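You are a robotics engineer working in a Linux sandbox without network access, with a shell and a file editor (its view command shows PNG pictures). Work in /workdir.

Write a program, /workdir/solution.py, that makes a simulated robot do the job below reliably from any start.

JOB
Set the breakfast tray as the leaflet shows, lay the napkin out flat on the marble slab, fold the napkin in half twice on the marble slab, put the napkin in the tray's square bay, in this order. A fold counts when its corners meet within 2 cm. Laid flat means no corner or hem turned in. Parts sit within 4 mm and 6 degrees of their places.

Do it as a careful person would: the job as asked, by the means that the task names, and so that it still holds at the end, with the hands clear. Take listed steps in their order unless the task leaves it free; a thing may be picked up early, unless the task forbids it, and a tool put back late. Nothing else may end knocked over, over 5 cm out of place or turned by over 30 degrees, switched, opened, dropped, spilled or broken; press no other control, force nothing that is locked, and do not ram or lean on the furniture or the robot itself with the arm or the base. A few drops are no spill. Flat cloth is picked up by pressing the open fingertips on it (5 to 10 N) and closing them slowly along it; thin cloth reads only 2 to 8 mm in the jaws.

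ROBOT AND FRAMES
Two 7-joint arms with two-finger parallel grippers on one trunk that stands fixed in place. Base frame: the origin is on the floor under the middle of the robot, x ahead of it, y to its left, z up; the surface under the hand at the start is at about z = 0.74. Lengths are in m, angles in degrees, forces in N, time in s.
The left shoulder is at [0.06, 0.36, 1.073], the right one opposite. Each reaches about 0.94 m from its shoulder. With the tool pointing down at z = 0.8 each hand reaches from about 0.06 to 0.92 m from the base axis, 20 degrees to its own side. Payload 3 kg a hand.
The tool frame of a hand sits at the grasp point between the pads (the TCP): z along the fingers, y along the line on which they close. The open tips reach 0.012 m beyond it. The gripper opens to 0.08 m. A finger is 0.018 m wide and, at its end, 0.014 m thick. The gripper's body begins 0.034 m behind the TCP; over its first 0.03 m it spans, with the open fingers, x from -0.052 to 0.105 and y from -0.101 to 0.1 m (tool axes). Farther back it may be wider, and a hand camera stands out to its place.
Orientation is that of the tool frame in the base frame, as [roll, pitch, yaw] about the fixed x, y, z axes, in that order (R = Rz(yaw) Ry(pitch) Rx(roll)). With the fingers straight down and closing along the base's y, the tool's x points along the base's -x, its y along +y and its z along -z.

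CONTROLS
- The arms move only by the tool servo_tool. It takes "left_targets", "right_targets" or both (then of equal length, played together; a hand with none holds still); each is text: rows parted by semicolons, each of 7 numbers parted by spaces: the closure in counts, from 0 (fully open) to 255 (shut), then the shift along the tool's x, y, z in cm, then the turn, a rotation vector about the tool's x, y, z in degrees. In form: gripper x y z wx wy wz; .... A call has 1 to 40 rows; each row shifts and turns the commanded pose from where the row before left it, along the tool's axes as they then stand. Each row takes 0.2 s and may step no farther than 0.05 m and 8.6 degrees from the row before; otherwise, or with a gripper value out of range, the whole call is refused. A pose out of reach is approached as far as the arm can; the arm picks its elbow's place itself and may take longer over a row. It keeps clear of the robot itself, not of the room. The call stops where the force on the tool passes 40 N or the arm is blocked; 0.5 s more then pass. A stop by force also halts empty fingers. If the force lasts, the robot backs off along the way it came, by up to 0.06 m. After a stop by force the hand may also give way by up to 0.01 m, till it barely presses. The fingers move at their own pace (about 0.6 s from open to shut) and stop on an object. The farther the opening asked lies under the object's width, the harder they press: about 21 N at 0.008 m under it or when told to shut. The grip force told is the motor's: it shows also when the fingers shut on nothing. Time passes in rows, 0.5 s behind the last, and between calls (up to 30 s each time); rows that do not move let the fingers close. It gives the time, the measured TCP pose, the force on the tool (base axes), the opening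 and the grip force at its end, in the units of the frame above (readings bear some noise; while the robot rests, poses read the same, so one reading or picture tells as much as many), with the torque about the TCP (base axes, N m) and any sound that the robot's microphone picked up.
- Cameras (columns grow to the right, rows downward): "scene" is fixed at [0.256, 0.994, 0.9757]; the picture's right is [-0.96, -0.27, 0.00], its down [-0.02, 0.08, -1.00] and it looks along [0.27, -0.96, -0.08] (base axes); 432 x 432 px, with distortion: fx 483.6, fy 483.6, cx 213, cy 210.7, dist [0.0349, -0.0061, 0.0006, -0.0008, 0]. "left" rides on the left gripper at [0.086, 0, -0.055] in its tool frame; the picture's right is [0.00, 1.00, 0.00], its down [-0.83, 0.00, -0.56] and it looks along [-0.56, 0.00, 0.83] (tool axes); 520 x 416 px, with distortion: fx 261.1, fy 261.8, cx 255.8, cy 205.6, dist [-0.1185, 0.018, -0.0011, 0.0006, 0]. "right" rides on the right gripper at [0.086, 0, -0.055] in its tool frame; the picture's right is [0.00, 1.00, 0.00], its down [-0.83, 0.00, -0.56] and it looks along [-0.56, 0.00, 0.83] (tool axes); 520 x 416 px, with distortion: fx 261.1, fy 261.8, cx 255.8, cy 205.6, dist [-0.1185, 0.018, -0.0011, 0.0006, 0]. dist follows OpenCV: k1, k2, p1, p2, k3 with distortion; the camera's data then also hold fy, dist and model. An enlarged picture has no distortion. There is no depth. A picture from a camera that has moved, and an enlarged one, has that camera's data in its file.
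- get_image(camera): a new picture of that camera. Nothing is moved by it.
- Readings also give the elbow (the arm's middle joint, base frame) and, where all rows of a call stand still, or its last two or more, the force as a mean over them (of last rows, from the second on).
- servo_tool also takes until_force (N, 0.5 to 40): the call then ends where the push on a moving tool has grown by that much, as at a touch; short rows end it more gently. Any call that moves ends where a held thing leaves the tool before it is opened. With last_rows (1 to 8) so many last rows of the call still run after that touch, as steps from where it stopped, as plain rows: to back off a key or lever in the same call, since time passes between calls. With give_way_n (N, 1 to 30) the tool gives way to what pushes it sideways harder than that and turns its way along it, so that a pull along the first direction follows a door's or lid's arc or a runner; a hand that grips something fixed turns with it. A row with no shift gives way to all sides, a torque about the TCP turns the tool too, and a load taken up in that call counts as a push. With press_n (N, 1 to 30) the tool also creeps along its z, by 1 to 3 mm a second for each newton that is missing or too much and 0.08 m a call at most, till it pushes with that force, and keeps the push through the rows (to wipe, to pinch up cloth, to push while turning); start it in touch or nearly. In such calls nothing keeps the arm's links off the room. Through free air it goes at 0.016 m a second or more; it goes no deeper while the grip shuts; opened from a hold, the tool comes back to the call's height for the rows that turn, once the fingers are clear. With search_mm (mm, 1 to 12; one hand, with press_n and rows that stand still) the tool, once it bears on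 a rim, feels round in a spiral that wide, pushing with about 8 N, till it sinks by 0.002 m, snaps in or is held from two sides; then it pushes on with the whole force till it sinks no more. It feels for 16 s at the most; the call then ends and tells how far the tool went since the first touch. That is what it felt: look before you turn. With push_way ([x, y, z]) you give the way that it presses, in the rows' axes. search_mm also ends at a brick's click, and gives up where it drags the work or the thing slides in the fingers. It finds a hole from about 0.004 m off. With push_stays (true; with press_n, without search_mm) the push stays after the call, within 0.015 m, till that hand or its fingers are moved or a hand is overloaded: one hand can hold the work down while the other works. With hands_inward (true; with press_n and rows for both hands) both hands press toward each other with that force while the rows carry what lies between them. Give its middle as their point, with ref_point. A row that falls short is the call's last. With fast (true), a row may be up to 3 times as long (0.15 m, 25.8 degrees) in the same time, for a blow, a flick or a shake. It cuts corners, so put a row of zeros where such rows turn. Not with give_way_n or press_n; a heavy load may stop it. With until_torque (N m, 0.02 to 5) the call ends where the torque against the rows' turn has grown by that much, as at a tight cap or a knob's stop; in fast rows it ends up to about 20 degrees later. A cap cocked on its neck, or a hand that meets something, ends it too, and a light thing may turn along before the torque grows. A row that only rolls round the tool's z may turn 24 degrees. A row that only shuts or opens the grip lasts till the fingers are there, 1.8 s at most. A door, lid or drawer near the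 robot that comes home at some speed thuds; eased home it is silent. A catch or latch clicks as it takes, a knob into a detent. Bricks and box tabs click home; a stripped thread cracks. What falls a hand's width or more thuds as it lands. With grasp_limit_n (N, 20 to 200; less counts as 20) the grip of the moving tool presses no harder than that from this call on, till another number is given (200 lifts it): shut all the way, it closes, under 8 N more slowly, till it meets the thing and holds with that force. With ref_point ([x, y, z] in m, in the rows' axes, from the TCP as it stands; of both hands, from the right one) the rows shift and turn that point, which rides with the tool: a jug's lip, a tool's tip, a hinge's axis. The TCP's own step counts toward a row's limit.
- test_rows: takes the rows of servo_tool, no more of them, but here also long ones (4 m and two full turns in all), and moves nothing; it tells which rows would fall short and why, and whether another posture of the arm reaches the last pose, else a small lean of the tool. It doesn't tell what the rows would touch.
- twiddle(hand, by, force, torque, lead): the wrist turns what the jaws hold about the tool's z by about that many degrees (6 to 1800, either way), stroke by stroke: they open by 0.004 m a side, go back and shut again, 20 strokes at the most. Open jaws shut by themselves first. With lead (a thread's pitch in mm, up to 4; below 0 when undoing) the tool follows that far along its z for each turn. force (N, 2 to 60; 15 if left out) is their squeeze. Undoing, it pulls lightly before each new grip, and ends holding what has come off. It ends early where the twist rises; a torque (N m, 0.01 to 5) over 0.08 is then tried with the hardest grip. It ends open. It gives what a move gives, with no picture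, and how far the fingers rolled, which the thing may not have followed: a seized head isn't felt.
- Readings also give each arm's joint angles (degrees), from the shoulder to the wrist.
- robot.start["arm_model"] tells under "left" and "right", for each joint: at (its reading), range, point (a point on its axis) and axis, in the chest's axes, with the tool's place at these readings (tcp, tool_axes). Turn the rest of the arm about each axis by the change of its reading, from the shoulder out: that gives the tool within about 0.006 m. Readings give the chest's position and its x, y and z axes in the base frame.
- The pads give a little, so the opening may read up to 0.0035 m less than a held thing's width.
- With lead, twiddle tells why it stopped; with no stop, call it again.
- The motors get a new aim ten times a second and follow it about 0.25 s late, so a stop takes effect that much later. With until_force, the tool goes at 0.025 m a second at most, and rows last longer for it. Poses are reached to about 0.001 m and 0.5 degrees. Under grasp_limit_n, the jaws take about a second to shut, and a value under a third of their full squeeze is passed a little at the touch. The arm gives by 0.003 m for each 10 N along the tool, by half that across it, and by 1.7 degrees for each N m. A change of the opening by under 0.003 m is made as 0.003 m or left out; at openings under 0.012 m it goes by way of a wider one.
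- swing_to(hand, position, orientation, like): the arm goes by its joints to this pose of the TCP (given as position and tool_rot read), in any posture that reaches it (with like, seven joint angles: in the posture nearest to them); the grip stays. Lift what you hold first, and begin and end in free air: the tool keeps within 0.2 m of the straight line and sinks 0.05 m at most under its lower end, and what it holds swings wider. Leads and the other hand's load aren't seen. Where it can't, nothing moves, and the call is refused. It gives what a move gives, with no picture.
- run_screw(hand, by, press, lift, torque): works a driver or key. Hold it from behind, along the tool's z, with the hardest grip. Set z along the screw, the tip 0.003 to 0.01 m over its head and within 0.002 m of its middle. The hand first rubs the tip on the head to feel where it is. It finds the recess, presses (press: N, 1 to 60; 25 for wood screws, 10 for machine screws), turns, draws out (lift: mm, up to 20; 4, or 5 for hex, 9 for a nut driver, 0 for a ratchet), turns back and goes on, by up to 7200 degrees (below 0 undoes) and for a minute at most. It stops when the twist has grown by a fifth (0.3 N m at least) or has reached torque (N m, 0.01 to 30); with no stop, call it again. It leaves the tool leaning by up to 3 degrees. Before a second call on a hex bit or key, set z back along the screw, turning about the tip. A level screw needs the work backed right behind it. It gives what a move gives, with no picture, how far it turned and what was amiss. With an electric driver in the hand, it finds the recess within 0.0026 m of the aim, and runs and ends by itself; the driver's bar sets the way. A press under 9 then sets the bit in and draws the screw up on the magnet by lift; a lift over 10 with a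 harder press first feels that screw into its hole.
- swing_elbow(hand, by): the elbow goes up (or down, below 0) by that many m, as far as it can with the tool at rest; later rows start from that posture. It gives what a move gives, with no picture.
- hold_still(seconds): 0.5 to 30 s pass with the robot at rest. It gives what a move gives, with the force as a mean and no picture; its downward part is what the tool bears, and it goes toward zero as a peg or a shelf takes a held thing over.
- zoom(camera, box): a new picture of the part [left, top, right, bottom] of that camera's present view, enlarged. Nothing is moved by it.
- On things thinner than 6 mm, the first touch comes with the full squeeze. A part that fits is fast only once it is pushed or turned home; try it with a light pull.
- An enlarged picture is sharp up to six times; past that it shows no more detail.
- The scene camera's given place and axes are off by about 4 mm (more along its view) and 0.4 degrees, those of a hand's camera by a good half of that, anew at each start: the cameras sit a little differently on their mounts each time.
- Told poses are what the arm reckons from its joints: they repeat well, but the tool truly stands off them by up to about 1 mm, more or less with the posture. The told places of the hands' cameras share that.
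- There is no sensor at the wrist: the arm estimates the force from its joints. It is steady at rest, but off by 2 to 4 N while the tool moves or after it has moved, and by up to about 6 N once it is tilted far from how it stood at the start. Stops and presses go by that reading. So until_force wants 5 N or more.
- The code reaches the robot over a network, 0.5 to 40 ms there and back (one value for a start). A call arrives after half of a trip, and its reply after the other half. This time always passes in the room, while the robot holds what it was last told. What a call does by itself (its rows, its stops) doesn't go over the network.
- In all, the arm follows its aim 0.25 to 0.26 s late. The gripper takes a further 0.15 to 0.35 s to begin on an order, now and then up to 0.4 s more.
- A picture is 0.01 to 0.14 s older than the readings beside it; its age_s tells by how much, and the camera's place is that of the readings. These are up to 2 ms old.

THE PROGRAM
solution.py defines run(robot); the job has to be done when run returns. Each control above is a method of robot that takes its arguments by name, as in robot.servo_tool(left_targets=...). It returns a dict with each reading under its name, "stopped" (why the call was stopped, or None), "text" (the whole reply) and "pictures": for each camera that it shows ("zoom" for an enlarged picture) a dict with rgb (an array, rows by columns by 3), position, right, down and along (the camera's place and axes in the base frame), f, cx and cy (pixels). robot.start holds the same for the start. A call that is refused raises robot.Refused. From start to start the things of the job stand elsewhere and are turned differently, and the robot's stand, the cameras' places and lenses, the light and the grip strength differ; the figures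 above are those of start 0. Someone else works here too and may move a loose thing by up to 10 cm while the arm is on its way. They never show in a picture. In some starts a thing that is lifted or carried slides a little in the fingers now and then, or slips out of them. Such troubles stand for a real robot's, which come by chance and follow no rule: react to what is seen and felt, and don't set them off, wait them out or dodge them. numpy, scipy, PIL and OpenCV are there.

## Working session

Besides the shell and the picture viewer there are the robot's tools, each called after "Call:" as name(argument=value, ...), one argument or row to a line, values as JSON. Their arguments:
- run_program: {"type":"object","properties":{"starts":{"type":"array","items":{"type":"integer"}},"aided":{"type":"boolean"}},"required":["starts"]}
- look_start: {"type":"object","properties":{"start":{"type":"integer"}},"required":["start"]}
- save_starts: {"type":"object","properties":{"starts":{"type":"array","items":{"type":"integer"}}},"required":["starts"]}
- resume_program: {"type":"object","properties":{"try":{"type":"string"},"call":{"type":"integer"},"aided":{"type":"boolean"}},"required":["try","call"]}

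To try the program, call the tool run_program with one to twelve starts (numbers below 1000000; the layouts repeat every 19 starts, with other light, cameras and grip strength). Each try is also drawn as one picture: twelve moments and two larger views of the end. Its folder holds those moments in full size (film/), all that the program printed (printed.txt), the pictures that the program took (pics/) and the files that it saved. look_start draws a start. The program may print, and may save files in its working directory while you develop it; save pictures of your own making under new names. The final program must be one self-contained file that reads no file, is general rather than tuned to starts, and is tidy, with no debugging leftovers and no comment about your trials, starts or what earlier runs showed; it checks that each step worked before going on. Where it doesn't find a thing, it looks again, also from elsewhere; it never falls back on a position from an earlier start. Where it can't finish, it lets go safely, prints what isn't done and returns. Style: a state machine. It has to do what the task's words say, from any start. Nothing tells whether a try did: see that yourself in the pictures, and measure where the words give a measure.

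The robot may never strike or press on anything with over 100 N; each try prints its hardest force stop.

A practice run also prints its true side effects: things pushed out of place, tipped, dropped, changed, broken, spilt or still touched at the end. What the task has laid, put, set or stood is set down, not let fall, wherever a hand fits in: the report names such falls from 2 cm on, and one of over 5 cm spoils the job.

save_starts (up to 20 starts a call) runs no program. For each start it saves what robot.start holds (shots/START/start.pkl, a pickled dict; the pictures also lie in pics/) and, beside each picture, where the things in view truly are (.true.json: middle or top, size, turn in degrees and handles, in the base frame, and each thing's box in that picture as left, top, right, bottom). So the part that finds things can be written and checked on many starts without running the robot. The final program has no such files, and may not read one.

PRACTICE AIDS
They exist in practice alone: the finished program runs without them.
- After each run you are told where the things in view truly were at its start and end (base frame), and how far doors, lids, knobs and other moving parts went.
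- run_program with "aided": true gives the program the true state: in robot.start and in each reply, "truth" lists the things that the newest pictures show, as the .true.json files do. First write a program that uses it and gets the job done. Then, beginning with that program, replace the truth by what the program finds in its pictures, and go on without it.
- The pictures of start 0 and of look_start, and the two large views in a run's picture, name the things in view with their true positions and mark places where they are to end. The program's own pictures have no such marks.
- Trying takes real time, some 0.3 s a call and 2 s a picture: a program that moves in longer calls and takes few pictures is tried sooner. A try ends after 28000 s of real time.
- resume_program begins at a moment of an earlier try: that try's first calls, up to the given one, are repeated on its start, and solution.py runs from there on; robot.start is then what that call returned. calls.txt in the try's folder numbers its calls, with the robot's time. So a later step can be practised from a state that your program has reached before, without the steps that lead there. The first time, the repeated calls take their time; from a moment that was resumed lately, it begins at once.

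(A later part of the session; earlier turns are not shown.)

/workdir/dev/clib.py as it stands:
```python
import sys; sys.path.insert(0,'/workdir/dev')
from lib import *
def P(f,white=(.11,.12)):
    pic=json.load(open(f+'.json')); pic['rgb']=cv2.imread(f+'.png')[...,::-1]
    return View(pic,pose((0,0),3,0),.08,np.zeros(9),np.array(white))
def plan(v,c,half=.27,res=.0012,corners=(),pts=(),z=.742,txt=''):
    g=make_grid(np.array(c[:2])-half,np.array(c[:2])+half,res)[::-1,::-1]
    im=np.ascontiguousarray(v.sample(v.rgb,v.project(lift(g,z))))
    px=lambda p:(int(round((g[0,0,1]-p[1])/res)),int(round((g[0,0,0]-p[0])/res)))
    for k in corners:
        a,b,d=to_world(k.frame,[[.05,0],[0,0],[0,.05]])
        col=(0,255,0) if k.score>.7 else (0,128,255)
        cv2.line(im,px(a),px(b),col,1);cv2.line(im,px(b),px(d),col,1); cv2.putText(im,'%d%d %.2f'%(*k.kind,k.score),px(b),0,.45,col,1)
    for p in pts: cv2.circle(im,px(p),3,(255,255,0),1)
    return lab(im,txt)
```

```bash
cd /workdir && cat dev/devlog.py | head -150; cat dev/sm.py dev/vec.py; ls runs/053_start194 runs/053_start194/* | head -100
```

```text
# ---- dev only
import pickle as _pk, time as _time
_logf = open('log.txt', 'a')
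np.set_printoptions(precision=4, suppress=True, linewidth=200)
NO_TRAY = globals().get('NO_TRAY', False)
def print(*a, end='\n'):
    _logf.write(' '.join(map(str, a)) + end); _logf.flush()
_N = [0]
def keep(name, view):
    _pk.dump(dict(pic=dict(rgb=view.rgb, f=view.focal[0], fy=view.focal[1], cx=view.middle[0], cy=view.middle[1], dist=view.dist, position=view.told_position,
        right=view.told_axes[:, 0], down=view.told_axes[:, 1], along=view.told_axes[:, 2]), tool=view.tool, opening=view.opening, cw=(view.correction, view.white)), open(name + '.pkl', 'wb'))
    return view
import itertools as _it
COUNT = _it.count(100)
_run = run
def run(robot):
    import traceback
    global VARIANT
    VARIANT = VARIANTS(robot) if 'VARIANTS' in globals() else int(abs(robot.start['pictures']['scene']['position'][0]) * 1e4) if 'scene' in robot.start.get('pictures', {}) else 0
    try:
        _run(robot)
    except Exception:
        print('CRASH', traceback.format_exc())
_SEQ = _it.count(0)
_SC = {}
def snap(robot, tag, picture=True):
    if 'p' not in _SC: _SC['p'] = robot.get_image(camera='scene')['pictures']['scene']
    p = _SC['p']; c = _SC.get('S', np.array([.57, 0])); d = np.array([c[0] - .05, c[1] - .04, .8]) - p['position']
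    w = d @ p['along']; x = p['cx'] + p['f'] * (d @ p['right']) / w; y = p['cy'] + p['f'] * (d @ p['down']) / w; r = p['f'] * .27 / w
    H, W = p['rgb'].shape[:2]
    r = robot.zoom(camera='scene', box=[int(max(x - r, 0)), int(max(y - .8 * r, 0)), int(min(x + r, W)), int(min(y + .8 * r, H))])
    cv2.imwrite(f's{next(_SEQ):02d}_{tag.split()[0]}.png', r['pictures']['zoom']['rgb'][..., ::-1])
    for t in r.get('truth', []):
        if 'tray' in t['name'] and 'centre' in t:
            if norm(np.subtract(_SC.setdefault('tray', t['centre']), t['centre'])) > .0015: print('TRAYMOVED', tag, _SC['tray'], t['centre']); _SC['tray'] = t['centre']
    for t in r.get('truth', []):
        if t['name'] == 'napkin':
            print('NAP', tag, t['own_corners'], t['lies_open'], t['top_z']); return np.array(t['own_corners'])
    print('NAP', tag)
def note(view, corners=(), tag='c'):
    n = next(_SEQ); keep(f'v{n:02d}_{tag}', view); _pk.dump([tuple(c) for c in corners], open(f'c{n:02d}.pkl', 'wb'))
    print(f'  v{n:02d}', *['%d%d %.2f (%.3f %.3f %.0f)' % (*(c.kind or (9, 9)), c.score, *c.frame) for c in corners])
def fingers(n, hand, tag):
    a = n.arms; t = a.measured(hand)
    note(a.zoom(hand, t[:3] + box_points((-.01, .01), (-.03, .03), (-.01, .03)) @ axes(t).T), (), tag)
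def report(robot, tag):
    T = snap(robot, tag)
    if T is not None:
        pairs = sorted((norm(T[i] - T[j]) * 1000, norm((T[i] - T[j])[:2]) * 1000) for i in range(4) for j in range(i))
        print('PAIRS', tag, ' '.join('%.0f/%.0f' % p for p in pairs), 'z', np.round((T[:, 2] - TABLE) * 1000))
def watch(job, state):
    if state.name in 'SPREAD SMOOTH HANG_OUT MIDDLE OFFER FOLD STOW CENTRE FREE_NAPKIN'.split():
        report(job.arms.robot, state.name + str(job.napkin.folds or 0))
def intool(n, tag):
    a = n.arms; T = snap(a.robot, tag)
    for h in HANDS if T is not None else ():
        m = a.measured(h); r = (T - m[:3]) @ axes(m) * 1000
        print('  intool', h, a.opening(h), *[np.round(x, 1) for x in r if norm(x) < 45])
import sys,glob,re,itertools
for d in sorted(glob.glob('/workdir/runs/%s*'%sys.argv[1])):
    try: L=open(d+'/log.txt').read().split('\n')
    except OSError: print(d.split('/')[-1],'no log'); continue
    out=[]
    for l in L:
        if l.startswith('PAIRS'):
            w=l.split(); t=w[1]
            if t.startswith('FREE'): continue
            if t[-1] in '0': out.append(t[:-1])
            else: out.append('%s[%s]'%(t,' '.join(w[2:4]) if t[-1]=='1' else w[7]))
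        elif re.match('Trouble|CRASH|SKIP|TRAYMOVED|HARD|SHORT|Gave|The tray',l): out.append('<'+re.sub('Trouble while [^:]*: ','',l)[:11 if l.startswith('SHORT') else 48]+'>')
        elif l.startswith('  inset') or l.startswith('VAR'): out.append(l.strip())
    res=[]; i=0
    while i<len(out):
        for k in (1,2,3):
            n=1
            while out[i+n*k:i+(n+1)*k]==out[i:i+k]: n+=1
            if n>1: res.append('(%s)x%d'%(' '.join(out[i:i+k]),n)); i+=n*k; break
        else: res.append(out[i]); i+=1
    t=[l for l in L if l.startswith('==')]
    print(d.split('/')[-1],' '.join(res).replace('FOLD_','').replace('_STRIP','').replace('SMOOTH','SM'), t[-1].split()[-1] if t else '')
import sys,glob,re,numpy as np
np.set_printoptions(precision=0,suppress=True,linewidth=200)
# corner offsets (mm) in the base frame: fold 1: top minus bottom for left and right; fold 2: each corner minus the lowest
for pat in sys.argv[1:]:
  for d in sorted(glob.glob('/workdir/runs/%s*'%pat)):
    try: L=open(d+'/log.txt').read().split('\n')
    except OSError: continue
    near=None
    for l in L:
        m=re.match(r'NAP (\S+) (\[\[.*\]\])',l)
        if not m: continue
        t=m[1]; T=np.array(eval(m[2]))*1000; T[:,2]-=740
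        f=lambda v:'(%3.0f %3.0f %3.0f)'%tuple(v)
        if t in('SMOOTH0','SPREAD0','OFFER0'):
            o=np.argsort(T[:,0]); nl,nr=sorted(o[:2],key=lambda i:-T[i,1]); fl,fr=sorted(o[2:],key=lambda i:-T[i,1]); z0=T[[nl,nr,fl,fr],2]
        if t in('FOLD1',):
            print(d[-8:].replace('start',''),t[:6],'L',f(T[nl]-T[fl]),'R',f(T[nr]-T[fr]),'z',T[[nl,nr,fl,fr],2],'flat z',z0 if t[0]=='F' else '')
        if t in('FOLD2','STOW2','CENTRE2'):
            print(d[-8:].replace('start',''),t[:6],'   nr',f(T[nr]-T[fr]),'nl',f(T[nl]-T[fr]),'fl',f(T[fl]-T[fr]))
runs/053_start194/c00.pkl
runs/053_start194/c01.pkl
runs/053_start194/c02.pkl
runs/053_start194/c05.pkl
runs/053_start194/c07.pkl
runs/053_start194/c08.pkl
runs/053_start194/c10.pkl
runs/053_start194/c12.pkl
runs/053_start194/c15.pkl
runs/053_start194/c16.pkl
runs/053_start194/c19.pkl
runs/053_start194/c20.pkl
runs/053_start194/c22.pkl
runs/053_start194/c23.pkl
runs/053_start194/c24.pkl
runs/053_start194/c25.pkl
runs/053_start194/c27.pkl
runs/053_start194/c28.pkl
runs/053_start194/c30.pkl
runs/053_start194/c32.pkl
runs/053_start194/c35.pkl
runs/053_start194/c36.pkl
runs/053_start194/c39.pkl
runs/053_start194/c40.pkl
runs/053_start194/c42.pkl
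runs/053_start194/c43.pkl
runs/053_start194/c44.pkl
runs/053_start194/c45.pkl
runs/053_start194/c47.pkl
runs/053_start194/c48.pkl
runs/053_start194/c50.pkl
runs/053_start194/c53.pkl
runs/053_start194/c59.pkl
runs/053_start194/c61.pkl
runs/053_start194/calls.txt
runs/053_start194/film.png
runs/053_start194/log.txt
runs/053_start194/printed.txt
runs/053_start194/s03_taut.png
runs/053_start194/s04_SPREAD0.png
runs/053_start194/s06_SMOOTH0.png
runs/053_start194/s09_OFFER0.png
runs/053_start194/s11_OFFER0.png
runs/053_start194/s13_under.png
runs/053_start194/s14_shut.png
runs/053_start194/s17_taut.png
runs/053_start194/s18_k1.png
runs/053_start194/s21_end.png
runs/053_start194/s26_FOLD1.png
runs/053_start194/s29_OFFER1.png
runs/053_start194/s31_OFFER1.png
runs/053_start194/s33_under.png
runs/053_start194/s34_shut.png
runs/053_start194/s37_taut.png
runs/053_start194/s38_k1.png
runs/053_start194/s41_end.png
runs/053_start194/s46_FOLD2.png
runs/053_start194/s49_OFFER2.png
runs/053_start194/s51_under.png
runs/053_start194/s52_shut.png
runs/053_start194/s54_stow.png
runs/053_start194/s55_stow.png
runs/053_start194/s56_stow.png
runs/053_start194/s57_stow.png
runs/053_start194/s58_STOW2.png
runs/053_start194/s60_CENTRE2.png
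runs/053_start194/solution.py
runs/053_start194/v00_survey.pkl
runs/053_start194/v01_pair.pkl
runs/053_start194/v02_c.pkl
runs/053_start194/v05_survey.pkl
runs/053_start194/v07_survey.pkl
runs/053_start194/v08_end.pkl
runs/053_start194/v10_survey.pkl
runs/053_start194/v12_survey.pkl
runs/053_start194/v15_shut.pkl
runs/053_start194/v16_shut.pkl
runs/053_start194/v19_k1.pkl
runs/053_start194/v20_k1.pkl
runs/053_start194/v22_end.pkl
runs/053_start194/v23_end.pkl
runs/053_start194/v24_open.pkl
runs/053_start194/v25_open.pkl
runs/053_start194/v27_survey.pkl
runs/053_start194/v28_end.pkl
runs/053_start194/v30_survey.pkl
runs/053_start194/v32_survey.pkl
runs/053_start194/v35_shut.pkl
runs/053_start194/v36_shut.pkl
runs/053_start194/v39_k1.pkl
runs/053_start194/v40_k1.pkl
runs/053_start194/v42_end.pkl
runs/053_start194/v43_end.pkl
runs/053_start194/v44_open.pkl
runs/053_start194/v45_open.pkl
runs/053_start194/v47_survey.pkl
runs/053_start194/v48_end.pkl
runs/053_start194/v50_survey.pkl
runs/053_start194/v53_shut.pkl
runs/053_start194/v59_survey.pkl
```

```bash
cd /workdir && grep -v "^  v\|^NAP" runs/053_start190/log.txt | sed -n 1,75p | cut -c1-260
```

```text
== LOOK_ROUND 0.0
slab [ 0.4963 -0.0604  0.    ] 0.35390351510713614 [ 0.4883 -0.4067 -0.3606] 0.5765421229716888 [ 0.6432 -0.0551 -4.2122] 0.5064626166887157
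== CALIBRATE 7.9
  elbow right [24.2, -14.4, 18.5, 148.1, -26.3, 33.5, -106.5] 18.4 -> [24.2, -14.4, 18.5, 148.1, -26.3, 33.5, -106.5] 19.2 [ 0.8  0.1 -0.2 -0.2  0.2  0.2]
calib right 4 [-0.0008 -0.002  -0.0003  0.0043  0.0032 -0.0103  0.0015 -0.     -0.0002] [0.1201 0.137 ]
  elbow left [23.2, 1.6, 30.5, 129.5, -33.3, 43.1, -93.0] 45.3 -> [23.3, 1.6, 30.5, 129.5, -33.3, 43.1, -93.0] 46.1 [-0.4 -0.6 -0.1 -0.1  0.   0.2]
calib left 4 [ 0.0022 -0.0005  0.001   0.0012  0.0011  0.0028  0.0007  0.0002  0.0003] [0.0991 0.1224]
== FIND_PARTS 51.0
  survey beaker [0.4603 0.2157 0.74  ] 0.52
  survey egg cup [0.8005 0.2112 0.74  ] 0.51
  survey pepper shaker [0.379  0.3549 0.74  ] 0.5
  survey butter pot [0.3233 0.2072 0.74  ] 0.47
  survey honey pot [0.7046 0.3043 0.74  ] 0.45
  survey salt shaker [0.5715 0.3439 0.74  ] 0.4
  survey egg rest [0.4601 0.3204 0.74  ] 0.39
  survey egg [0.5849 0.213  0.74  ] 0.39
== READ_NAPKIN 62.5
  elbow left [-0.3, -26.2, -26.8, 142.7, -13.2, 61.7, -18.4] 68.9 -> [-11.9, -24.3, -16.0, 142.9, -7.6, 60.8, -22.9] 70.0 [ 0.8  0.3  0.  -0.1  0.1  0.1]
  elbow right [6.6, -4.2, 27.0, 116.8, 7.5, 75.2, 31.1] 75.6 -> [6.6, -4.2, 27.0, 116.8, 7.5, 75.2, 31.1] 76.5 [ 0.3 -1.2  0.5 -0.2 -0.1 -0.3]
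  sheet (array([ -0.1043,  -0.009 , -15.1274]), array([0.2219, 0.1974]), np.float64(0.745))
== SPREAD 76.5
  pair 1.81
  take right Corner(frame=array([ 0.4425, -0.1732, 83.1182]), kind=None, score=np.float64(0.6727972793871715))
  PINCH right [ 0.4338 -0.1621  0.752  38.1182 -0.      0.    ] 0.7533 0.0019
    width 0.0019
  take left Corner(frame=array([  0.303 ,   0.0308, 257.0233]), kind=(0, 1), score=np.float32(0.93576705))
  elbow left [14.8, 11.2, 35.3, 151.6, -18.8, 20.1, 99.2] 95.9 -> [14.8, 11.2, 35.3, 151.6, -18.8, 20.1, 99.1] 96.7 [-1.1  1.3 -0.4 -0.1 -0.1  0. ]
  PINCH left [ 0.3108  0.0199  0.752  31.4452 -0.      0.    ] 0.7535 0.0019
    width 0.0019
  carry (array([  0.3938,   0.0694,   1.0974, -90.1001]), 0.0019) (array([ 0.3958, -0.1491,  1.0964, 89.7   ]), 0.0019) 
  half 0.1162543009957051 [-0.4 -1.4  1.7] [-0.5  2.7 -0.6]
  carry (array([  0.5235,   0.1112,   0.7595, -45.1003]), 0.0019) 
PAIRS SPREAD0 50/50 89/88 116/115 257/257 273/272 298/298 z [13.  1.  1.  5.]
== READ_NAPKIN 129.5
  elbow right [-0.8, -4.2, 34.3, 116.7, 8.1, 75.4, 30.1] 141.2 -> [-0.8, -4.2, 34.3, 116.7, 8.1, 75.4, 30.1] 142.1 [-0.  -0.4 -0.5  0.5 -0.1 -0. ]
  sheet (array([ -0.0814,   0.0379, -11.6148]), array([0.2006, 0.3335]), np.float64(0.71))
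== SPREAD 142.1
  pair 1.63
  take right Corner(frame=array([ 0.4174, -0.1755, 68.0138]), kind=None, score=np.float64(0.6167530245972395))
  elbow right [-1.1, 7.7, 27.8, 155.4, -11.6, 18.0, 14.0] 147.3 -> [-1.1, 7.7, 27.8, 155.3, -11.6, 18.0, 14.0] 148.1 [-0.3 -0.8 -0.1  0.4  0.  -0.1]
  PINCH right [ 0.4119 -0.1625  0.752  23.0138 -0.      0.    ] 0.754 0.0016
    width 0.0016
  take left Corner(frame=array([   0.5297,    0.1167, -183.8539]), kind=None, score=np.float64(0.7246638552515804))
  PINCH left [  0.5191   0.1073   0.752  -48.8539  -0.       0.    ] 0.7536 0.0019
    width 0.0019
  carry (array([  0.3919,   0.08  ,   1.0984, -90.0999]), 0.0019) (array([ 0.3956, -0.1608,  1.0983, 89.4   ]), 0.0016) 
  half 0.14880807269768664 [-0.4 -0.2  1.5] [ 0.   2.5 -0.8]
  back -0.28
  carry (array([ 0.5506,  0.1038,  0.7743, -0.1   ]), 0.0019) (array([ 0.5515, -0.1847,  0.7734,  0.4   ]), 0.0016) 
  carry (array([ 0.5904,  0.1044,  0.7565, -0.1001]), 0.0019) (array([ 0.5913, -0.1836,  0.7554,  0.6003]), 0.0016) 
PAIRS SPREAD0 223/223 270/270 304/304 313/313 332/332 437/437 z [7. 1. 1. 6.]
== READ_NAPKIN 190.4
  elbow right [-57.8, -34.1, 78.4, 114.3, 35.6, 86.3, 8.6] 200.7 -> [-42.9, -12.1, 73.1, 116.1, 16.4, 77.3, 23.6] 202.0 [-0.2 -0.1 -1.9  0.2 -0.4  0.1]
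  SWING right [ 0.4677 -0.0598  1.1012  0.1    -0.0175 10.    ] [38.0, -3.5, -3.5, 116.7, 5.6, 75.1, 32.6]
  sheet (array([ 0.0096, -0.0188,  6.5669]), array([0.324 , 0.3266]), np.float64(0.857))
== OFFER 205.0
  drag None [-0.7089 -0.2154 -0.4   ] [-0.3593 -1.4199 -1.    ] [2.6 0.7 6.6] [0.9 0.9 1.6]
PAIRS OFFER0 284/284 295/295 303/303 313/313 405/405 439/439 z [  1.  -6. -10.   6.]
== READ_NAPKIN 230.2
  sheet (array([-0.0705,  0.0415,  0.3967]), array([0.303, 0.327]), np.float64(0.944))
  follow [ 0.     -1.32   -0.1733] 0.95
  end [-0.2415  0.2004] [-0.2425 -0.1131]
== HANG_OUT 241.3
  SWING right [  0.3907  -0.1764   0.8701  90.3991  -5.2374 -30.0514] [15.5, -4.2, 10.1, 160.3, -95.9, 16.6, 27.7]
  SWING left [  0.3879   0.1442   0.8703 -89.7332   1.8181 -30.2837] [17.6, -2.2, 11.7, 157.9, -96.8, 15.6, 33.2]
SHORT right [-0.0194 -0.0005 -0.0297  0.0939 -0.1521 -0.172 ] [  0.2965  -0.1586   0.7774  90.3967  -3.0473 -30.0218] ["left hand out of reach, approached as far as the arm can: row 8 (row 8: the arm would meet the robot's body; short by 0.006 m and 0.0 degree
  joints [17.8, 18.8, 25.6, 161.5, -122.8, 35.9, 72.7] [30.0, 17.3, 18.7, 158.7, -119.7, 31.3, 76.1] fell short
Trouble while hanging the napkin out from a hem: the fingers did not get under the napkin.
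== FREE_NAPKIN 251.5
  SWING left [ 0.4197  0.5603  1.07    0.0998 -0.0997 -0.2002] [-29.6, -23.6, 0.5, 143.3, 0.4, 60.2, -29.3]
  SWING right [ 0.4194 -0.5602  1.0695 -0.1001 -0.1002 -0.0998] [-29.8, -23.6, 0.7, 143.5, 0.2, 60.0, -29.2]
PAIRS FREE_NAPKIN0 284/283 295/295 301/300 313/313 402/402 439/439 z [  1.  -9. -11.   6.]
== READ_NAPKIN 270.1
  elbow right [-7.8, -4.7, 40.9, 116.6, 8.9, 75.6, 29.9] 275.8 -> [-7.8, -4.7, 40.9, 116.6, 8.9, 75.6, 29.9] 276.6 [ 0.3 -1.   1.  -0.   0.1 -0. ]
  sheet (array([-0.0705,  0.0407,  0.3967]), array([0.303 , 0.3255]), np.float64(0.949))
```

```bash
cd /workdir && cat src/10_base.py
```

```text
"""Sets the breakfast tray, lays the napkin flat, folds it twice and puts it in the tray's bay."""
import collections
import contextlib
import copy
import enum
import itertools

import cv2
import numpy as np
from scipy import ndimage, optimize
from scipy.spatial.transform import Rotation

TABLE = 0.74
UP = np.array([0.0, 0.0, 1.0])
HANDS = ("left", "right")
SIDE = {"left": 1, "right": -1}
OTHER = {"left": "right", "right": "left"}
SHOULDER = {"left": np.array([0.06, 0.36]), "right": np.array([0.06, -0.36])}
WRIST_RANGE = {"left": (-195, 105), "right": (-105, 195)}
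OPEN = 0.08
TIP = 0.012
CAMERA_AT = np.array([0.0855, 0.0, -0.054])
CAMERA_PITCH = 34.0


class Trouble(Exception):
    """A step did not work out."""


# ---------------------------------------------------------------- geometry

def unit(degrees):
    a = np.radians(degrees)
    return np.stack([np.cos(a), np.sin(a)], -1)


def bearing(v):
    v = np.asarray(v)
    return np.degrees(np.arctan2(v[..., 1], v[..., 0]))


def wrap(degrees, period=360.0):
    return (degrees + period / 2) % period - period / 2


def norm(v):
    return np.linalg.norm(v, axis=-1)


def lift(xy, z):
    xy = np.asarray(xy, float)[..., :2]
    return np.concatenate([xy, np.broadcast_to(z, xy.shape[:-1])[..., None]], -1)


def to_world(frame, points):
    """Points given in a planar frame (x, y, heading) as points of the base frame."""
    points = np.array(points, float)
    points[..., :2] = frame[:2] + points[..., :1] * unit(frame[2]) + points[..., 1:2] * unit(frame[2] + 90)
    return points


def to_frame(frame, points):
    points = np.array(points, float)
    d = points[..., :2] - frame[:2]
    points[..., :2] = np.stack([d @ unit(frame[2]), d @ unit(frame[2] + 90)], -1)
    return points


def turned(v, about, degrees):
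    return Rotation.from_rotvec(np.multiply(about, degrees), degrees=True).apply(v)


def pose(xy, z, yaw, pitch=0.0, lean=(0.0, 0.0)):
    """A tool pose as (x, y, z, yaw, tilt about x, tilt about y).

    Yaw is the way the camera faces. Pitch tilts the wrist that way, about the closing line; lean tilts it
    toward a direction of the base frame, by the vector's length in degrees.
    """
    toward = pitch * unit(yaw) + lean
    return np.array([xy[0], xy[1], z, yaw, -toward[1], toward[0]], float)


def shifted(p, dx=0.0, dy=0.0, dz=0.0):
    return p + [dx, dy, dz, 0, 0, 0]


def at_height(p, z):
    return shifted(p, dz=z - p[2])


def axes(p):
    tilt = Rotation.from_rotvec([p[4], p[5], 0], degrees=True)
    return (tilt * Rotation.from_euler("z", p[3], degrees=True)).as_matrix() @ np.diag([-1.0, 1.0, -1.0])


def pose_from(position, rot, near_yaw):
    matrix = Rotation.from_euler("xyz", rot, degrees=True).as_matrix()
    up = -matrix[:, 2]
    axis = np.cross([0, 0, 1], up)
    tilt = axis / max(norm(axis), 1e-9) * np.arccos(np.clip(up[2], -1, 1))
    yaw = bearing(-(Rotation.from_rotvec(-tilt).as_matrix() @ matrix)[:, 0])
    return np.array([*position, near_yaw + wrap(yaw - near_yaw), *np.degrees(tilt[:2])])


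def viewpoint(target, distance, yaw, slant=0.0):
    """The pose whose camera looks at a table point from that far, slanted from straight down."""
    p = pose((0, 0), 0, yaw, CAMERA_PITCH - slant)
    back = np.array([*(-np.sin(np.radians(slant)) * unit(yaw)), np.cos(np.radians(slant))])
    p[:3] = lift(target, TABLE) + distance * back - axes(p) @ CAMERA_AT
    return p


def wrist_allows(hand, p):
    low, high = WRIST_RANGE[hand]
    return low <= p[3] - bearing(p[:2] - SHOULDER[hand]) <= high


# ---------------------------------------------------------------- pictures

def box_points(x, y, z):
    return np.array([[a, b, c] for a in x for b in y for c in z])


class View:
    """A picture of a hand camera with its place, corrected by that camera's calibration.

    Its tones are the logs of red over green and of green over blue, both zero on marble, and of the brightness.
    """

    def __init__(self, picture, tool, opening, correction, white):
        self.rgb, self.white = picture["rgb"], white
        self.size = np.array(self.rgb.shape[1::-1])
        self.focal = np.array([picture["f"], picture.get("fy", picture["f"])])
        self.middle = np.array([picture["cx"], picture["cy"]])
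        self.dist = np.array(picture.get("dist", np.zeros(5)), float)
        self.told_position = np.array(picture["position"], float)
        self.told_axes = np.array([picture["right"], picture["down"], picture["along"]], float).T
        self.tool, self.opening, self.floor = tool, opening, 0.0
        self.correct(correction)
        self.free = self._unhidden()
        log = np.log(cv2.GaussianBlur(self.rgb.astype(np.float32), (0, 0), 0.9) + 8)
        red, green, blue = np.moveaxis(log, -1, 0)
        self.tones = np.float32(np.stack([red - green - white[0], green - blue - white[1], log.mean(-1)], -1))

    def correct(self, correction):
        """Applies a shift and a turn of the camera on its mount, and a shift in the base frame."""
        self.correction = correction
        self.position = self.told_position + self.told_axes @ correction[:3] + correction[6:]
        self.axes = self.told_axes @ Rotation.from_rotvec(correction[3:6]).as_matrix()

    def project(self, points):
        d = np.float32((np.asarray(points) - self.position) @ self.axes)
        depth = np.maximum(d[..., 2], 1e-3)
        x, y = np.clip(d[..., 0] / depth, -2, 2), np.clip(d[..., 1] / depth, -2, 2)
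        k1, k2, p1, p2, _ = self.dist.tolist()
        r2 = x * x + y * y
        k = 1 + k1 * r2 + k2 * r2 * r2
        bent = [x * k + 2 * p1 * x * y + p2 * (r2 + 2 * x * x), y * k + p1 * (r2 + 2 * y * y) + 2 * p2 * x * y]
        return np.stack(bent, -1) * self.focal + self.middle

    def ground(self, pixels, z=TABLE):
        """Where the rays of these pixels meet the level z."""
        flat = ((np.asarray(pixels, float) - self.middle) / self.focal).reshape(-1, 1, 2)
        rays = lift(cv2.undistortPoints(flat, np.eye(3), self.dist)[:, 0], 1.0) @ self.axes.T
        return (self.position + rays * ((z - self.position[2]) / rays[:, 2:]))[:, :2]

    def _unhidden(self):
        """The pixels that the hand's own fingers and body leave free."""
        free = np.ones(self.rgb.shape[:2], np.uint8)
        gap = self.opening / 2
        blocks = [box_points((-0.03, 0.022), (y, y + 0.04), (-0.04, -0.032)) for y in np.arange(-0.1, 0.09, 0.04)]
        for s in (-1, 1):
            pad = box_points((-0.011, 0.011), (s * (gap - 0.002), s * (gap + 0.016)), (-0.009, 0.014))
            root = box_points((-0.012, 0.012), (s * (gap + 0.004), s * (gap + 0.028)), (-0.04, -0.026))
            blocks += [pad, np.vstack([pad[::2], root])]
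        for block in blocks:
            self._hide(free, self.tool[:3] + block @ axes(self.tool).T)
        free[[0, -1]] = free[:, [0, -1]] = 0
        return free

    def _hide(self, free, points):
        cv2.fillConvexPoly(free, cv2.convexHull(np.round(self.project(points)).astype(np.int32)), 0)

    def behind(self, bodies, floor=0.0):
        """The same view without what lies under the floor, or what these bodies, each given by its points, cover."""
        view = copy.copy(self)
        view.free, view.floor = self.free.copy(), floor
        for points in bodies:
            self._hide(view.free, points)
        return view

    def sample(self, image, pixels, border=cv2.BORDER_REPLICATE):
        flat = np.asarray(pixels, np.float32).reshape(-1, 2)
        padded = np.pad(flat, ((0, -len(flat) % 512), (0, 0))).reshape(-1, 512, 2)
        values = cv2.remap(image, padded, None, cv2.INTER_LINEAR, borderMode=border)
        return values.reshape(-1, *image.shape[2:])[:len(flat)].reshape(*pixels.shape[:-1], *image.shape[2:])

    def sees(self, pixels):
        return self.sample(self.free, pixels, cv2.BORDER_CONSTANT) > 0

    def tones_at(self, points):
        """The tones at these points, and which of the points are in sight."""
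        pixels = self.project(points)
        return self.sample(self.tones, pixels), self.sees(pixels) & (points[..., 2] > self.floor)

    def contrast(self, points, normals, reach, sharp=False):
        """How plainly an edge shows across each point, from 0 to 1, and which of the points are in sight.

        With sharp, what goes on changing outside the edge, as in soft shade or in print, does not count.
        """
        weights = np.float32([2.5, 2.0, 1.0])
        (inner, seen), (outer, seen_too) = (self.tones_at(points + s * reach * normals) for s in (-1, 1))
        step = norm((inner - outer) * weights)
        noise = norm((self.tones_at(points + 3 * reach * normals)[0] - outer) * weights) if sharp else 0.0
        return (step - noise) / (step + noise + 0.15), seen & seen_too


def make_grid(low, high, step):
    x, y = (np.arange(a, b + step / 2, step) for a, b in zip(low, high))
    return np.stack(np.meshgrid(x, y, indexing="ij"), -1)


# ---------------------------------------------------------------- the arms

def counts(opening):
    return int(round(np.clip(255 * (1 - opening / OPEN), 0, 255)))


class Arms:
    """Moves the hands to poses of the base frame and takes their pictures."""

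    def __init__(self, robot):
        self.robot = robot
        self.reading = robot.start
        self.aim = {hand: np.zeros(6) for hand in HANDS}
        self.aim = {hand: self.measured(hand) for hand in HANDS}
        self.closure = {hand: counts(self.opening(hand)) for hand in HANDS}
        self.correction = {hand: np.zeros(9) for hand in HANDS}
        self.white = {hand: np.array([0.11, 0.12]) for hand in HANDS}
        self.lens = {}

    def measured(self, hand):
        return pose_from(self.reading[hand + "_position"], self.reading[hand + "_tool_rot"], self.aim[hand][3])

    def opening(self, hand):
        return self.reading[hand + "_grip_width"]

    def force(self, hand):
        return np.array(self.reading.get(hand + "_mean force", self.reading[hand + "_force"]))

    def _track(self, paths, step, turn):
        """The poses, row by row, that take each hand through its waypoints in step with the other."""
        tracks = {hand: [self.aim[hand]] for hand in paths}
        for goals in zip(*paths.values()):
            spans = [goal - track[-1] for goal, track in zip(goals, tracks.values())]
            n = max(max(norm(s[:3]) / step, np.hypot(s[3], norm(s[4:])) * 1.15 / turn) for s in spans)
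            n = max(1, int(np.ceil(n - 1e-6)))
            for span, track in zip(spans, tracks.values()):
                start = track[-1]
                track += [start + span * (i + 1) / n for i in range(n)]
        return tracks

    def _rows(self, hand, track, closure=None):
        """The rows of a track, in the course of which the fingers go evenly to the closure, if one is given."""
        rows = []
        closures = np.linspace(self.closure[hand], self.closure[hand] if closure is None else closure, len(track))
        for a, b, fingers in zip(track, track[1:], closures[1:]):
            shift = axes(a).T @ (b[:3] - a[:3]) * 100
            turn = Rotation.from_matrix(axes(a).T @ axes(b)).as_rotvec(degrees=True)
            rows.append(f"{fingers:.0f} " + " ".join(f"{v:.4f}" for v in (*shift, *turn)))
        return rows

    def _servo(self, rows, **options):
        self.reading = self.robot.servo_tool(**{h + "_targets": ";".join(r) for h, r in rows.items()}, **options)
        if "40 N" in (self.reading["stopped"] or ""): print("HARD", self.reading["clock"], options, self.reading["stopped"][:150])  #dev
        return self.reading["stopped"]

    def move_both(self, paths, step=0.045, turn=8.4, settle=0, **options):
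        """Runs the waypoints of one hand or both. Tells why the move ended early, or None."""
        tracks = self._track(paths, step, turn)
        tracks = {hand: track + [track[-1]] * settle for hand, track in tracks.items()}
        for first in range(0, len(next(iter(tracks.values()))) - 1, 40):
            part = {hand: track[first:first + 41] for hand, track in tracks.items()}
            stopped = self._servo({hand: self._rows(hand, track) for hand, track in part.items()}, **options)
            for hand, track in part.items():
                self.aim[hand] = track[-1]
                miss = self.measured(hand) - track[-1]
                if stopped or norm(miss[:3]) > 0.003 or norm(miss[3:]) > 1.5:
                    self.aim[hand] = self.measured(hand)
                if not stopped and (norm(miss[:3]) > 0.012 or norm(miss[3:]) > 5):
                    stopped = "fell short"
                    print("SHORT", hand, miss, track[-1], [l for l in self.reading["text"].split("\n") if "reach" in l or hand + "_joint" in l])  #dev
            if stopped:
                return stopped
        return None

    def move(self, hand, *waypoints, **options):
        return self.move_both({hand: waypoints}, **options)

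    def twist(self, hand):
        """How far the upper arm or the forearm is rolled out of the arm's upright plane."""
        return np.abs(self.reading[hand + "_joint angles"])[[2, 4]].max()

    def raise_elbow(self, hand):
        if self.twist(hand) > 25:
            print("  elbow", hand, self.reading[hand + "_joint angles"], self.reading["clock"], end=" ")  #dev
            with contextlib.suppress(self.robot.Refused):
                self.reading = self.robot.swing_elbow(hand=hand, by=0.2)
            print("->", self.reading[hand + "_joint angles"], self.reading["clock"], np.round((self.measured(hand) - self.aim[hand]) * [1000, 1000, 1000, 1, 1, 1], 1))  #dev

    def swing(self, hand, goal, roll=0.0):
        """Goes to the goal by the joints, into the posture with the elbow upright and the forearm rolled that far."""
        rot = Rotation.from_matrix(axes(goal)).as_euler("xyz", degrees=True)
        s, aside = SIDE[hand], float(bearing(goal[:2] - SHOULDER[hand]))
        like = [-s * aside, 0, 0, 145, roll, 40, s * (float(goal[3]) - aside) - roll]
        try:
            self.reading = self.robot.swing_to(hand=hand, position=goal[:3].tolist(), orientation=rot.tolist(), like=like)
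        except self.robot.Refused as refusal:
            raise Trouble(f"the {hand} arm finds no way back") from refusal
        self.aim[hand] = goal.copy()
        self.aim[hand] = self.measured(hand)
        print("  SWING", hand, self.aim[hand], self.reading[hand + "_joint angles"])  #dev

    def home_in(self, hand, goal, tolerance=0.0006):
        """Takes out what a free hand's measured pose still lacks of the goal."""
        for _ in range(3):
            miss = goal - self.measured(hand)
            if norm(miss[:3]) < tolerance and norm(miss[3:]) < 0.6:
                break
            if self.move(hand, self.aim[hand] + miss, settle=1):
                return
        self.aim[hand] = goal.copy()

    def reaches(self, paths):
        """Whether the arms can follow these waypoints from where they are."""
        if not all(wrist_allows(hand, p) for hand, path in paths.items() for p in path):
            return False
        tracks = self._track(paths, 0.15, 30)
        rows = {hand + "_targets": ";".join(self._rows(hand, track)) for hand, track in tracks.items()}
        try:
            return "fall short" not in self.robot.test_rows(**rows)["text"]
        except self.robot.Refused:
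            return False

    def set_opening(self, hand, opening):
        """The opening that the next move goes to."""
        self.closure[hand] = counts(opening)

    def grip(self, hands, *openings, **options):
        """Takes the fingers of these hands through the openings while the arms stand still."""
        for hand in hands:
            self.set_opening(hand, openings[-1])
        return self._servo({hand: [f"{counts(w)} 0 0 0 0 0 0" for w in openings] for hand in hands}, **options)

    def move_fingers(self, goals, opening, steps, **options):
        """Takes the fingers evenly to that opening while their hands move to the goals."""
        rows = {hand: self._rows(hand, np.linspace(self.aim[hand], goal, steps + 1), counts(opening))
                for hand, goal in goals.items()}
        for hand, goal in goals.items():
            self.set_opening(hand, opening)
            rows[hand] += self._rows(hand, [goal] * 3)
        stopped = self._servo(rows, **options)
        for hand, goal in goals.items():
            self.aim[hand] = self.measured(hand) if stopped or options else goal
        return stopped

    def look(self, hand):
        picture = self.robot.get_image(camera=hand)["pictures"][hand]
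        return View(picture, self.measured(hand), self.opening(hand), self.correction[hand], self.white[hand])

    def zoom(self, hand, points):
        """An enlarged picture that takes in these points, as far as the camera sees them."""
        whole = self.lens.get(hand) or self.look(hand)
        self.lens[hand] = whole
        tool = self.measured(hand)
        in_tool = (np.reshape(points, (-1, 3)) - tool[:3]) @ axes(tool)
        pixels = whole.project(whole.tool[:3] + in_tool @ axes(whole.tool).T)
        low, high = np.clip(pixels.min(0), 0, whole.size), np.clip(pixels.max(0), 0, whole.size)
        span = whole.size * np.clip(np.max((high - low) / whole.size), 0.17, 1.0)
        corner = np.clip((low + high - span) / 2, 0, whole.size - span)
        box = [int(v) for v in (*corner, *(corner + span))]
        picture = self.robot.zoom(camera=hand, box=box)["pictures"]["zoom"]
        return View(picture, tool, self.opening(hand), self.correction[hand], self.white[hand])
```

```bash
cd /workdir && for s in 192 205; do echo "#### $s"; grep -v "^  elbow\|SWING\|survey\|calib" runs/053_start$s/log.txt | awk '/== SMOOTH/{p=1} p' | cut -c1-230 | sed -n 1,75p; done
```

```text
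#### 192
== SMOOTH 253.9
  smooth [ 0.6677 -0.1629  0.7547  1.4987 -1.4969 -0.1392] 0.0551 [-0.49  1.3   4.21]
  NOROOM
NAP SMOOTH0 [[0.371, 0.138, 0.741], [0.687, 0.116, 0.746], [0.679, -0.19, 0.741], [0.359, -0.175, 0.741]] 0.98 0.75
PAIRS SMOOTH0 306/306 313/313 317/317 320/320 439/438 450/450 z [1. 6. 1. 1.]
== READ_NAPKIN 272.1
  v15
  sheet (array([-0.0204,  0.0343, -2.9609]), array([0.3255, 0.3241]), np.float64(0.957))
  flat 00 0.94 [  0.3718   0.1435 -92.9609] 01 0.97 [ 0.357  -0.1734 -2.9609] 10 0.94 [   0.6933    0.1257 -182.8164] 11 0.96 [ 0.6779 -0.191  90.6521]
  v16 00 0.94 (0.372 0.143 -93) 01 0.97 (0.357 -0.173 -3)
== OFFER 278.2
  drag None [ 0.5074  0.1099 -0.1   ] [-0.5927 -1.1419 -0.1   ] [2.  2.  5.2] [ 0.1 -0.7  4.9]
NAP OFFER0 [[0.302, 0.139, 0.735], [0.617, 0.131, 0.746], [0.626, -0.176, 0.741], [0.306, -0.177, 0.732]] 0.97 0.75
PAIRS OFFER0 307/307 315/315 316/316 320/320 438/438 452/452 z [-5.  6.  1. -8.]
== READ_NAPKIN 299.8
  v18
  sheet (array([-0.0705,  0.0415,  0.    ]), array([0.303, 0.324]), np.float64(0.963))
  follow [-0.72 -0.48  0.  ] 0.94
  end [-0.2427  0.2031] [-0.2427 -0.1141]
== FOLD 311.4
  joints [6.5, 15.2, 27.3, 156.8, -119.1, 29.4, 58.6] [24.0, 15.6, 13.6, 153.3, -122.3, 24.6, 66.8] None
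NAP under [[0.309, 0.133, 0.764], [0.617, 0.131, 0.746], [0.626, -0.176, 0.741], [0.31, -0.174, 0.762]] 0.97 0.764
NAP shut [[0.308, 0.131, 0.766], [0.612, 0.133, 0.746], [0.621, -0.177, 0.741], [0.309, -0.174, 0.762]] 0.96 0.766
  intool left 0.002 [ 3.4  0.8 -7.7]
  intool right 0.0018 [15.1  0.2 -3.5]
  v21
  v22
  carry (array([  0.3652,   0.1277,   0.9009, -89.9827]), 0.0018) (array([ 0.3657, -0.1587,  0.9001, 89.8087]), 0.0018) 
  taut 0.14327916228416024 0.15245040177054306 0.3172518386936452 [ 0.1 -4.  -0.1] [-2.   3.9  0.3]
NAP taut [[0.365, 0.14, 0.908], [0.581, 0.132, 0.746], [0.594, -0.172, 0.741], [0.366, -0.183, 0.905]] 0.7 0.908
  intool left 0.0018 [ 3.3  0.6 -7.5]
  intool right 0.0018 [15.1 -0.3 -3.4]
  carry (array([  0.4479,   0.1361,   0.8749, -89.52  ]), 0.0018) (array([ 0.4473, -0.1666,  0.8746, 89.7067]), 0.0018) 
  carry (array([  0.5033,   0.1371,   0.8242, -89.4126]), 0.0018) (array([ 0.5028, -0.1669,  0.8244, 89.6979]), 0.0018) 
NAP k1 [[0.502, 0.14, 0.832], [0.581, 0.132, 0.746], [0.595, -0.172, 0.741], [0.502, -0.182, 0.829]] 0.54 0.832
  v25 99 0.84 (0.592 0.133 -189)
  v26 99 0.85 (0.596 -0.170 100)
  carry (array([  0.5459,   0.1342,   0.7875, -89.0993]), 0.0018) (array([ 0.5489, -0.17  ,  0.7874, 90.6   ]), 0.0018) 
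  carry (array([  0.5718,   0.135 ,   0.7626, -88.9993]), 0.0018) (array([ 0.5749, -0.17  ,  0.7625, 90.5045]), 0.0018) 
NAP end [[0.572, 0.138, 0.771], [0.584, 0.131, 0.741], [0.601, -0.174, 0.741], [0.575, -0.185, 0.767]] 0.47 0.771
  intool left 0.0018 [ 3.1  0.2 -8.4] [-4.5 12.2 21.5]
  intool right 0.0018 [  2.3 -26.   21.8] [15.3  0.  -3.1]
  v28
  v29
  v30
  v31
NAP FOLD1 [[0.603, 0.131, 0.754], [0.583, 0.132, 0.744], [0.603, -0.175, 0.741], [0.603, -0.185, 0.742]] 0.49 0.764
PAIRS FOLD1 10/10 22/20 306/306 308/308 316/316 318/318 z [14.  4.  1.  2.]
== READ_NAPKIN 343.8
  v33
  sheet (array([ -0.0226,   0.0364, -90.5617]), array([0.3328, 0.1681]), np.float64(0.918))
  v34 99 0.84 (0.607 0.139 -183) 99 0.80 (0.442 0.144 -95)
== OFFER 355.7
  slide None [ 0.4588 -0.0151  0.7539 47.6001 -0.1413 -0.0064]
NAP OFFER1 [[0.301, 0.058, 0.748], [0.305, 0.038, 0.737], [0.609, 0.078, 0.741], [0.618, 0.079, 0.742]] 0.49 0.763
PAIRS OFFER1 9/9 23/20 307/307 309/309 316/316 318/318 z [ 8. -3.  1.  2.]
== READ_NAPKIN 370.9
  v36
  sheet (array([-0.0707,  0.048 ,  4.2679]), array([0.3121, 0.1637]), np.float64(0.916))
  follow [-4.68   -5.52    2.7549] 0.96
  end [-0.2507  0.1223] [-0.2427 -0.0433]
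== OFFER 378.6
  drag None [-0.1961 -0.5384 -0.1   ] [ 0.6576  0.1899 -0.2   ] [-0.1  0.7  0.6] [-1.1  1.2  2.7]
NAP OFFER1 [[0.308, 0.061, 0.75], [0.308, 0.041, 0.743], [0.609, 0.078, 0.741], [0.618, 0.079, 0.742]] 0.49 0.763
PAIRS OFFER1 9/9 21/20 302/301 303/303 311/311 312/312 z [10.  3.  1.  2.]
== READ_NAPKIN 398.8
  v38
  sheet (array([-0.0696,  0.0489,  3.8713]), array([0.3132, 0.1657]), np.float64(0.91))
  follow [-1.2    -2.28    1.3774] 0.92
  end [-0.2452  0.1256] [-0.2412 -0.0401]
== FOLD 410.4
  joints [15.5, 19.1, 24.7, 149.9, -126.8, 26.1, 71.4] [27.2, 20.1, 17.1, 146.0, -119.7, 23.9, 68.9] None
NAP under [[0.314, 0.056, 0.763], [0.308, 0.041, 0.745], [0.609, 0.078, 0.741], [0.618, 0.079, 0.742]] 0.49 0.766
NAP shut [[0.309, 0.055, 0.763], [0.3, 0.039, 0.744], [0.606, 0.069, 0.741], [0.615, 0.07, 0.742]] 0.48 0.764
  intool left 0.0018 [ 3.3  0.7 -5.4] [-11.  -17.    8.1]
#### 205
== SMOOTH 237.6
  smooth [ 0.6501 -0.0851  0.7549  0.3955 -1.2972 -0.409 ] 0.0544 [0.98 0.52 3.63]
  NOROOM
NAP SMOOTH0 [[0.36, 0.214, 0.741], [0.361, -0.101, 0.741], [0.661, -0.116, 0.741], [0.673, 0.194, 0.747]] 0.95 0.758
PAIRS SMOOTH0 300/300 310/310 314/314 315/315 429/429 447/447 z [1. 1. 1. 7.]
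== READ_NAPKIN 256.6
  v19
  sheet (array([-0.0302,  0.0129, -1.8939]), array([0.321 , 0.3256]), np.float64(0.921))
  flat 00 0.97 [  0.3605   0.2128 -89.148 ] 01 0.96 [ 0.3648 -0.1016 -1.6049] 10 0.87 [   0.6825    0.2028 -184.6398] 11 0.96 [ 0.6615 -0.1134 89.9849]
  v20 00 0.97 (0.361 0.213 -89) 01 0.96 (0.365 -0.102 -2)
== OFFER 263.6
  drag None [-0.13   0.233 -0.1  ] [ 0.0779  0.1359 -0.2   ] [2.4 0.5 2.8] [ 3.3 -1.   2.1]
NAP OFFER0 [[0.3, 0.21, 0.731], [0.303, -0.104, 0.733], [0.628, -0.106, 0.741], [0.613, 0.204, 0.747]] 0.96 0.749
PAIRS OFFER0 310/310 313/313 314/314 325/325 437/437 456/455 z [-9. -7.  1.  7.]
== READ_NAPKIN 284.6
  v22
  sheet (array([-0.0705,  0.0122,  0.3967]), array([0.303 , 0.3225]), np.float64(0.962))
  follow [-1.8    -1.2     0.8682] 0.97
  end [-0.2462  0.171 ] [-0.2414 -0.1434]
== FOLD 294.8
  joints [29.1, 17.6, 12.9, 149.6, -113.6, 25.1, 61.6] [11.5, 13.0, 19.4, 159.0, -118.5, 29.0, 56.8] None
NAP under [[0.311, 0.206, 0.77], [0.313, -0.099, 0.768], [0.628, -0.106, 0.741], [0.613, 0.204, 0.747]] 0.97 0.77
NAP shut [[0.306, 0.205, 0.768], [0.309, -0.099, 0.766], [0.622, -0.108, 0.741], [0.609, 0.202, 0.747]] 0.97 0.768
  intool left 0.0016 [14.8 -0.6 -9.1]
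  intool right 0.0016 [ 9.8 -0.4 -9.1]
  v25
  v26
  carry (array([  0.3665,   0.1936,   0.9008, -89.5434]), 0.0016) (array([ 0.3674, -0.0885,  0.9004, 89.8913]), 0.0016) 
  taut 0.1413896546066296 0.14755030498104704 0.31441034578625277 [ 0.8 -3.3 -0.7] [ 1.5  2.8 -0.9]
NAP taut [[0.365, 0.213, 0.912], [0.366, -0.105, 0.909], [0.585, -0.106, 0.741], [0.575, 0.199, 0.747]] 0.68 0.912
  intool left 0.0016 [14.2 -0.4 -9.1]
  intool right 0.0016 [10.1  0.3 -9.3]
  carry (array([  0.4447,   0.1986,   0.8742, -89.642 ]), 0.0016) (array([ 0.4511, -0.0934,  0.8753, 90.4   ]), 0.0016) 
  carry (array([  0.4995,   0.1987,   0.8247, -89.742 ]), 0.0016) (array([ 0.5068, -0.0933,  0.8246, 90.4   ]), 0.0016) 
NAP k1 [[0.497, 0.212, 0.836], [0.505, -0.103, 0.834], [0.586, -0.106, 0.741], [0.575, 0.199, 0.747]] 0.5 0.836
  v29 99 0.82 (0.588 0.205 -186)
  v30 99 0.84 (0.586 -0.102 98)
  carry (array([  0.5385,   0.1973,   0.7878, -90.6927]), 0.0016) (array([ 0.5415, -0.0938,  0.7878, 89.8   ]), 0.0016) 
  carry (array([  0.5639,   0.1969,   0.7629, -90.6927]), 0.0016) (array([ 0.5679, -0.0946,  0.7626, 89.8   ]), 0.0016) 
NAP end [[0.564, 0.21, 0.774], [0.568, -0.105, 0.772], [0.592, -0.106, 0.741], [0.578, 0.2, 0.747]] 0.49 0.774
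  intool left 0.0016 [14.6 -0.1 -9.1] [ 0.9 14.1 16.2]
  intool right 0.0016 [10.4 -0.1 -9.4] [ 11.3 -24.2  21.5]
  v32
  v33
  v34
  v35
NAP FOLD1 [[0.594, 0.215, 0.751], [0.598, -0.107, 0.742], [0.592, -0.106, 0.741], [0.583, 0.201, 0.743]] 0.5 0.753
PAIRS FOLD1 6/6 20/18 307/307 308/308 321/321 322/322 z [11.  2.  1.  3.]
== READ_NAPKIN 326.6
  v37
  sheet (array([ -0.0285,   0.0137, -89.6033]), array([0.3345, 0.165 ]), np.float64(0.931))
  v38 99 0.82 (0.598 0.222 -179) 99 0.80 (0.435 0.219 -93)
== OFFER 337.9
  slide None [ 0.461   0.0538  0.7542 46.3    -0.0723  0.0691]
NAP OFFER1 [[0.307, 0.129, 0.751], [0.628, 0.132, 0.742], [0.629, 0.125, 0.741], [0.321, 0.119, 0.744]] 0.5 0.752
PAIRS OFFER1 7/7 19/17 307/307 308/308 321/321 322/322 z [11.  2.  1.  4.]
== READ_NAPKIN 353.0
  v40
  sheet (array([-0.0668,  0.0092,  0.3967]), array([0.3105, 0.1635]), np.float64(0.959))
  follow [-1.2    -3.      0.9051] 0.96
  end [-0.2445  0.0934] [-0.2419 -0.0694]
== FOLD 358.6
  joints [31.0, 22.5, 16.7, 142.1, -113.7, 24.9, 65.1] [13.0, 17.1, 23.5, 152.6, -132.0, 25.0, 74.5] None
NAP under [[0.313, 0.124, 0.766], [0.628, 0.132, 0.742], [0.629, 0.125, 0.741], [0.322, 0.117, 0.745]] 0.5 0.766
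NAP shut [[0.309, 0.123, 0.765], [0.622, 0.132, 0.742], [0.625, 0.125, 0.741], [0.314, 0.111, 0.738]] 0.49 0.765
  intool left 0.002 [ 4.4  0.6 -8.5] [-4.8 -9.  18.3]
  intool right 0.0032
  v43
  v44
  carry (array([  0.3666,   0.1186,   0.9   , -89.573 ]), 0.002) (array([ 0.3677, -0.0174,  0.8996, 90.1693]), 0.0024) 
  taut 0.06756193723768933 0.07315493831587858 0.16274490257562227 [ 0.4 -1.6  0.3] [ 1.9  1.6 -2.7]
NAP taut [[0.366, 0.129, 0.908], [0.596, 0.132, 0.742], [0.599, 0.125, 0.741], [0.374, -0.028, 0.776]] 0.37 0.908
  intool left 0.002 [ 4.7  0.3 -7.8]
  intool right 0.0024
  carry (array([  0.4437,   0.1233,   0.8776, -89.573 ]), 0.002) (array([ 0.4473, -0.0212,  0.8768, 90.3921]), 0.0024) 
```

```bash
cd /workdir && cat dev/see.py; ls runs/053_start192 | grep -v "^c" | tr '\n' ' '
```

```text
import sys; sys.path.insert(0,'/workdir/dev')
from clib import *
import re
# usage: see.py cols scale run[:glob,glob] ...   (zoomed views are drawn as plans)
cols=int(sys.argv[1]); sc=float(sys.argv[2]); ims=[]
for a in sys.argv[3:]:
    d,_,g=a.partition(':'); 
    for d in sorted(glob.glob('/workdir/runs/'+d+('*' if d.endswith('_') else ''))):
        fs=[f for gg in (g or '[sv][0-9][0-9]*_*').split(',') for f in glob.glob(f'{d}/{gg}')]
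        for f in sorted(set(fs),key=lambda f:int(re.match(r'\d+',os.path.basename(f)[1:])[0])):
            n=os.path.basename(f)[:-4]
            if f.endswith('png'): im=cv2.imread(f)[...,::-1]
            else:
                v=V(d,n); cf=f'{d}/c{n[1:].split("_")[0]}.pkl'; cs=[Corner(*c) for c in pickle.load(open(cf,'rb'))] if os.path.exists(cf) else []
                im=v.rgb.copy()
                for k in cs:
                    p=np.round(v.project(lift(to_world(k.frame,[[.05,0],[0,0],[0,.05]]),CLOTH))).astype(np.int32)
                    cv2.polylines(im,[p],False,(0,255,0) if k.score>.7 else (0,128,255),1)
                im=up(im)
            im=cv2.resize(im,(int(520*sc),int(416*sc)),interpolation=cv2.INTER_AREA)
            ims.append(lab(im,d.split('start')[-1]+' '+n))
mont(ims,cols,'/workdir/view/a.png')
film film.png log.txt pics printed.txt s02_FREE_NAPKIN0.png s05_taut.png s06_SPREAD0.png s11_taut.png s12_SPREAD0.png s14_SMOOTH0.png s17_OFFER0.png s19_under.png s20_shut.png s23_taut.png s24_k1.png s27_end.png s32_FOLD1.png s35_OFFER1.png s37_OFFER1.png s39_under.png s40_shut.png s43_taut.png s44_k1.png s47_end.png s52_FOLD2.png s55_OFFER2.png s57_OFFER2.png s59_under.png s60_shut.png s62_stow.png s63_stow.png s64_stow.png s65_stow.png s66_STOW2.png s68_CENTRE2.png solution.py v00_survey.pkl v01_pair.pkl v03_survey.pkl v04_pair.pkl v07_survey.pkl v08_pair.pkl v09_c.pkl v10_c.pkl v13_survey.pkl v15_survey.pkl v16_end.pkl v18_survey.pkl v21_shut.pkl v22_shut.pkl v25_k1.pkl v26_k1.pkl v28_end.pkl v29_end.pkl v30_open.pkl v31_open.pkl v33_survey.pkl v34_end.pkl v36_survey.pkl v38_survey.pkl v41_shut.pkl v42_shut.pkl v45_k1.pkl v46_k1.pkl v48_end.pkl v49_end.pkl v50_open.pkl v51_open.pkl v53_survey.pkl v54_end.pkl v56_survey.pkl v58_survey.pkl v61_shut.pkl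 v67_survey.pkl v69_survey.pkl 
```

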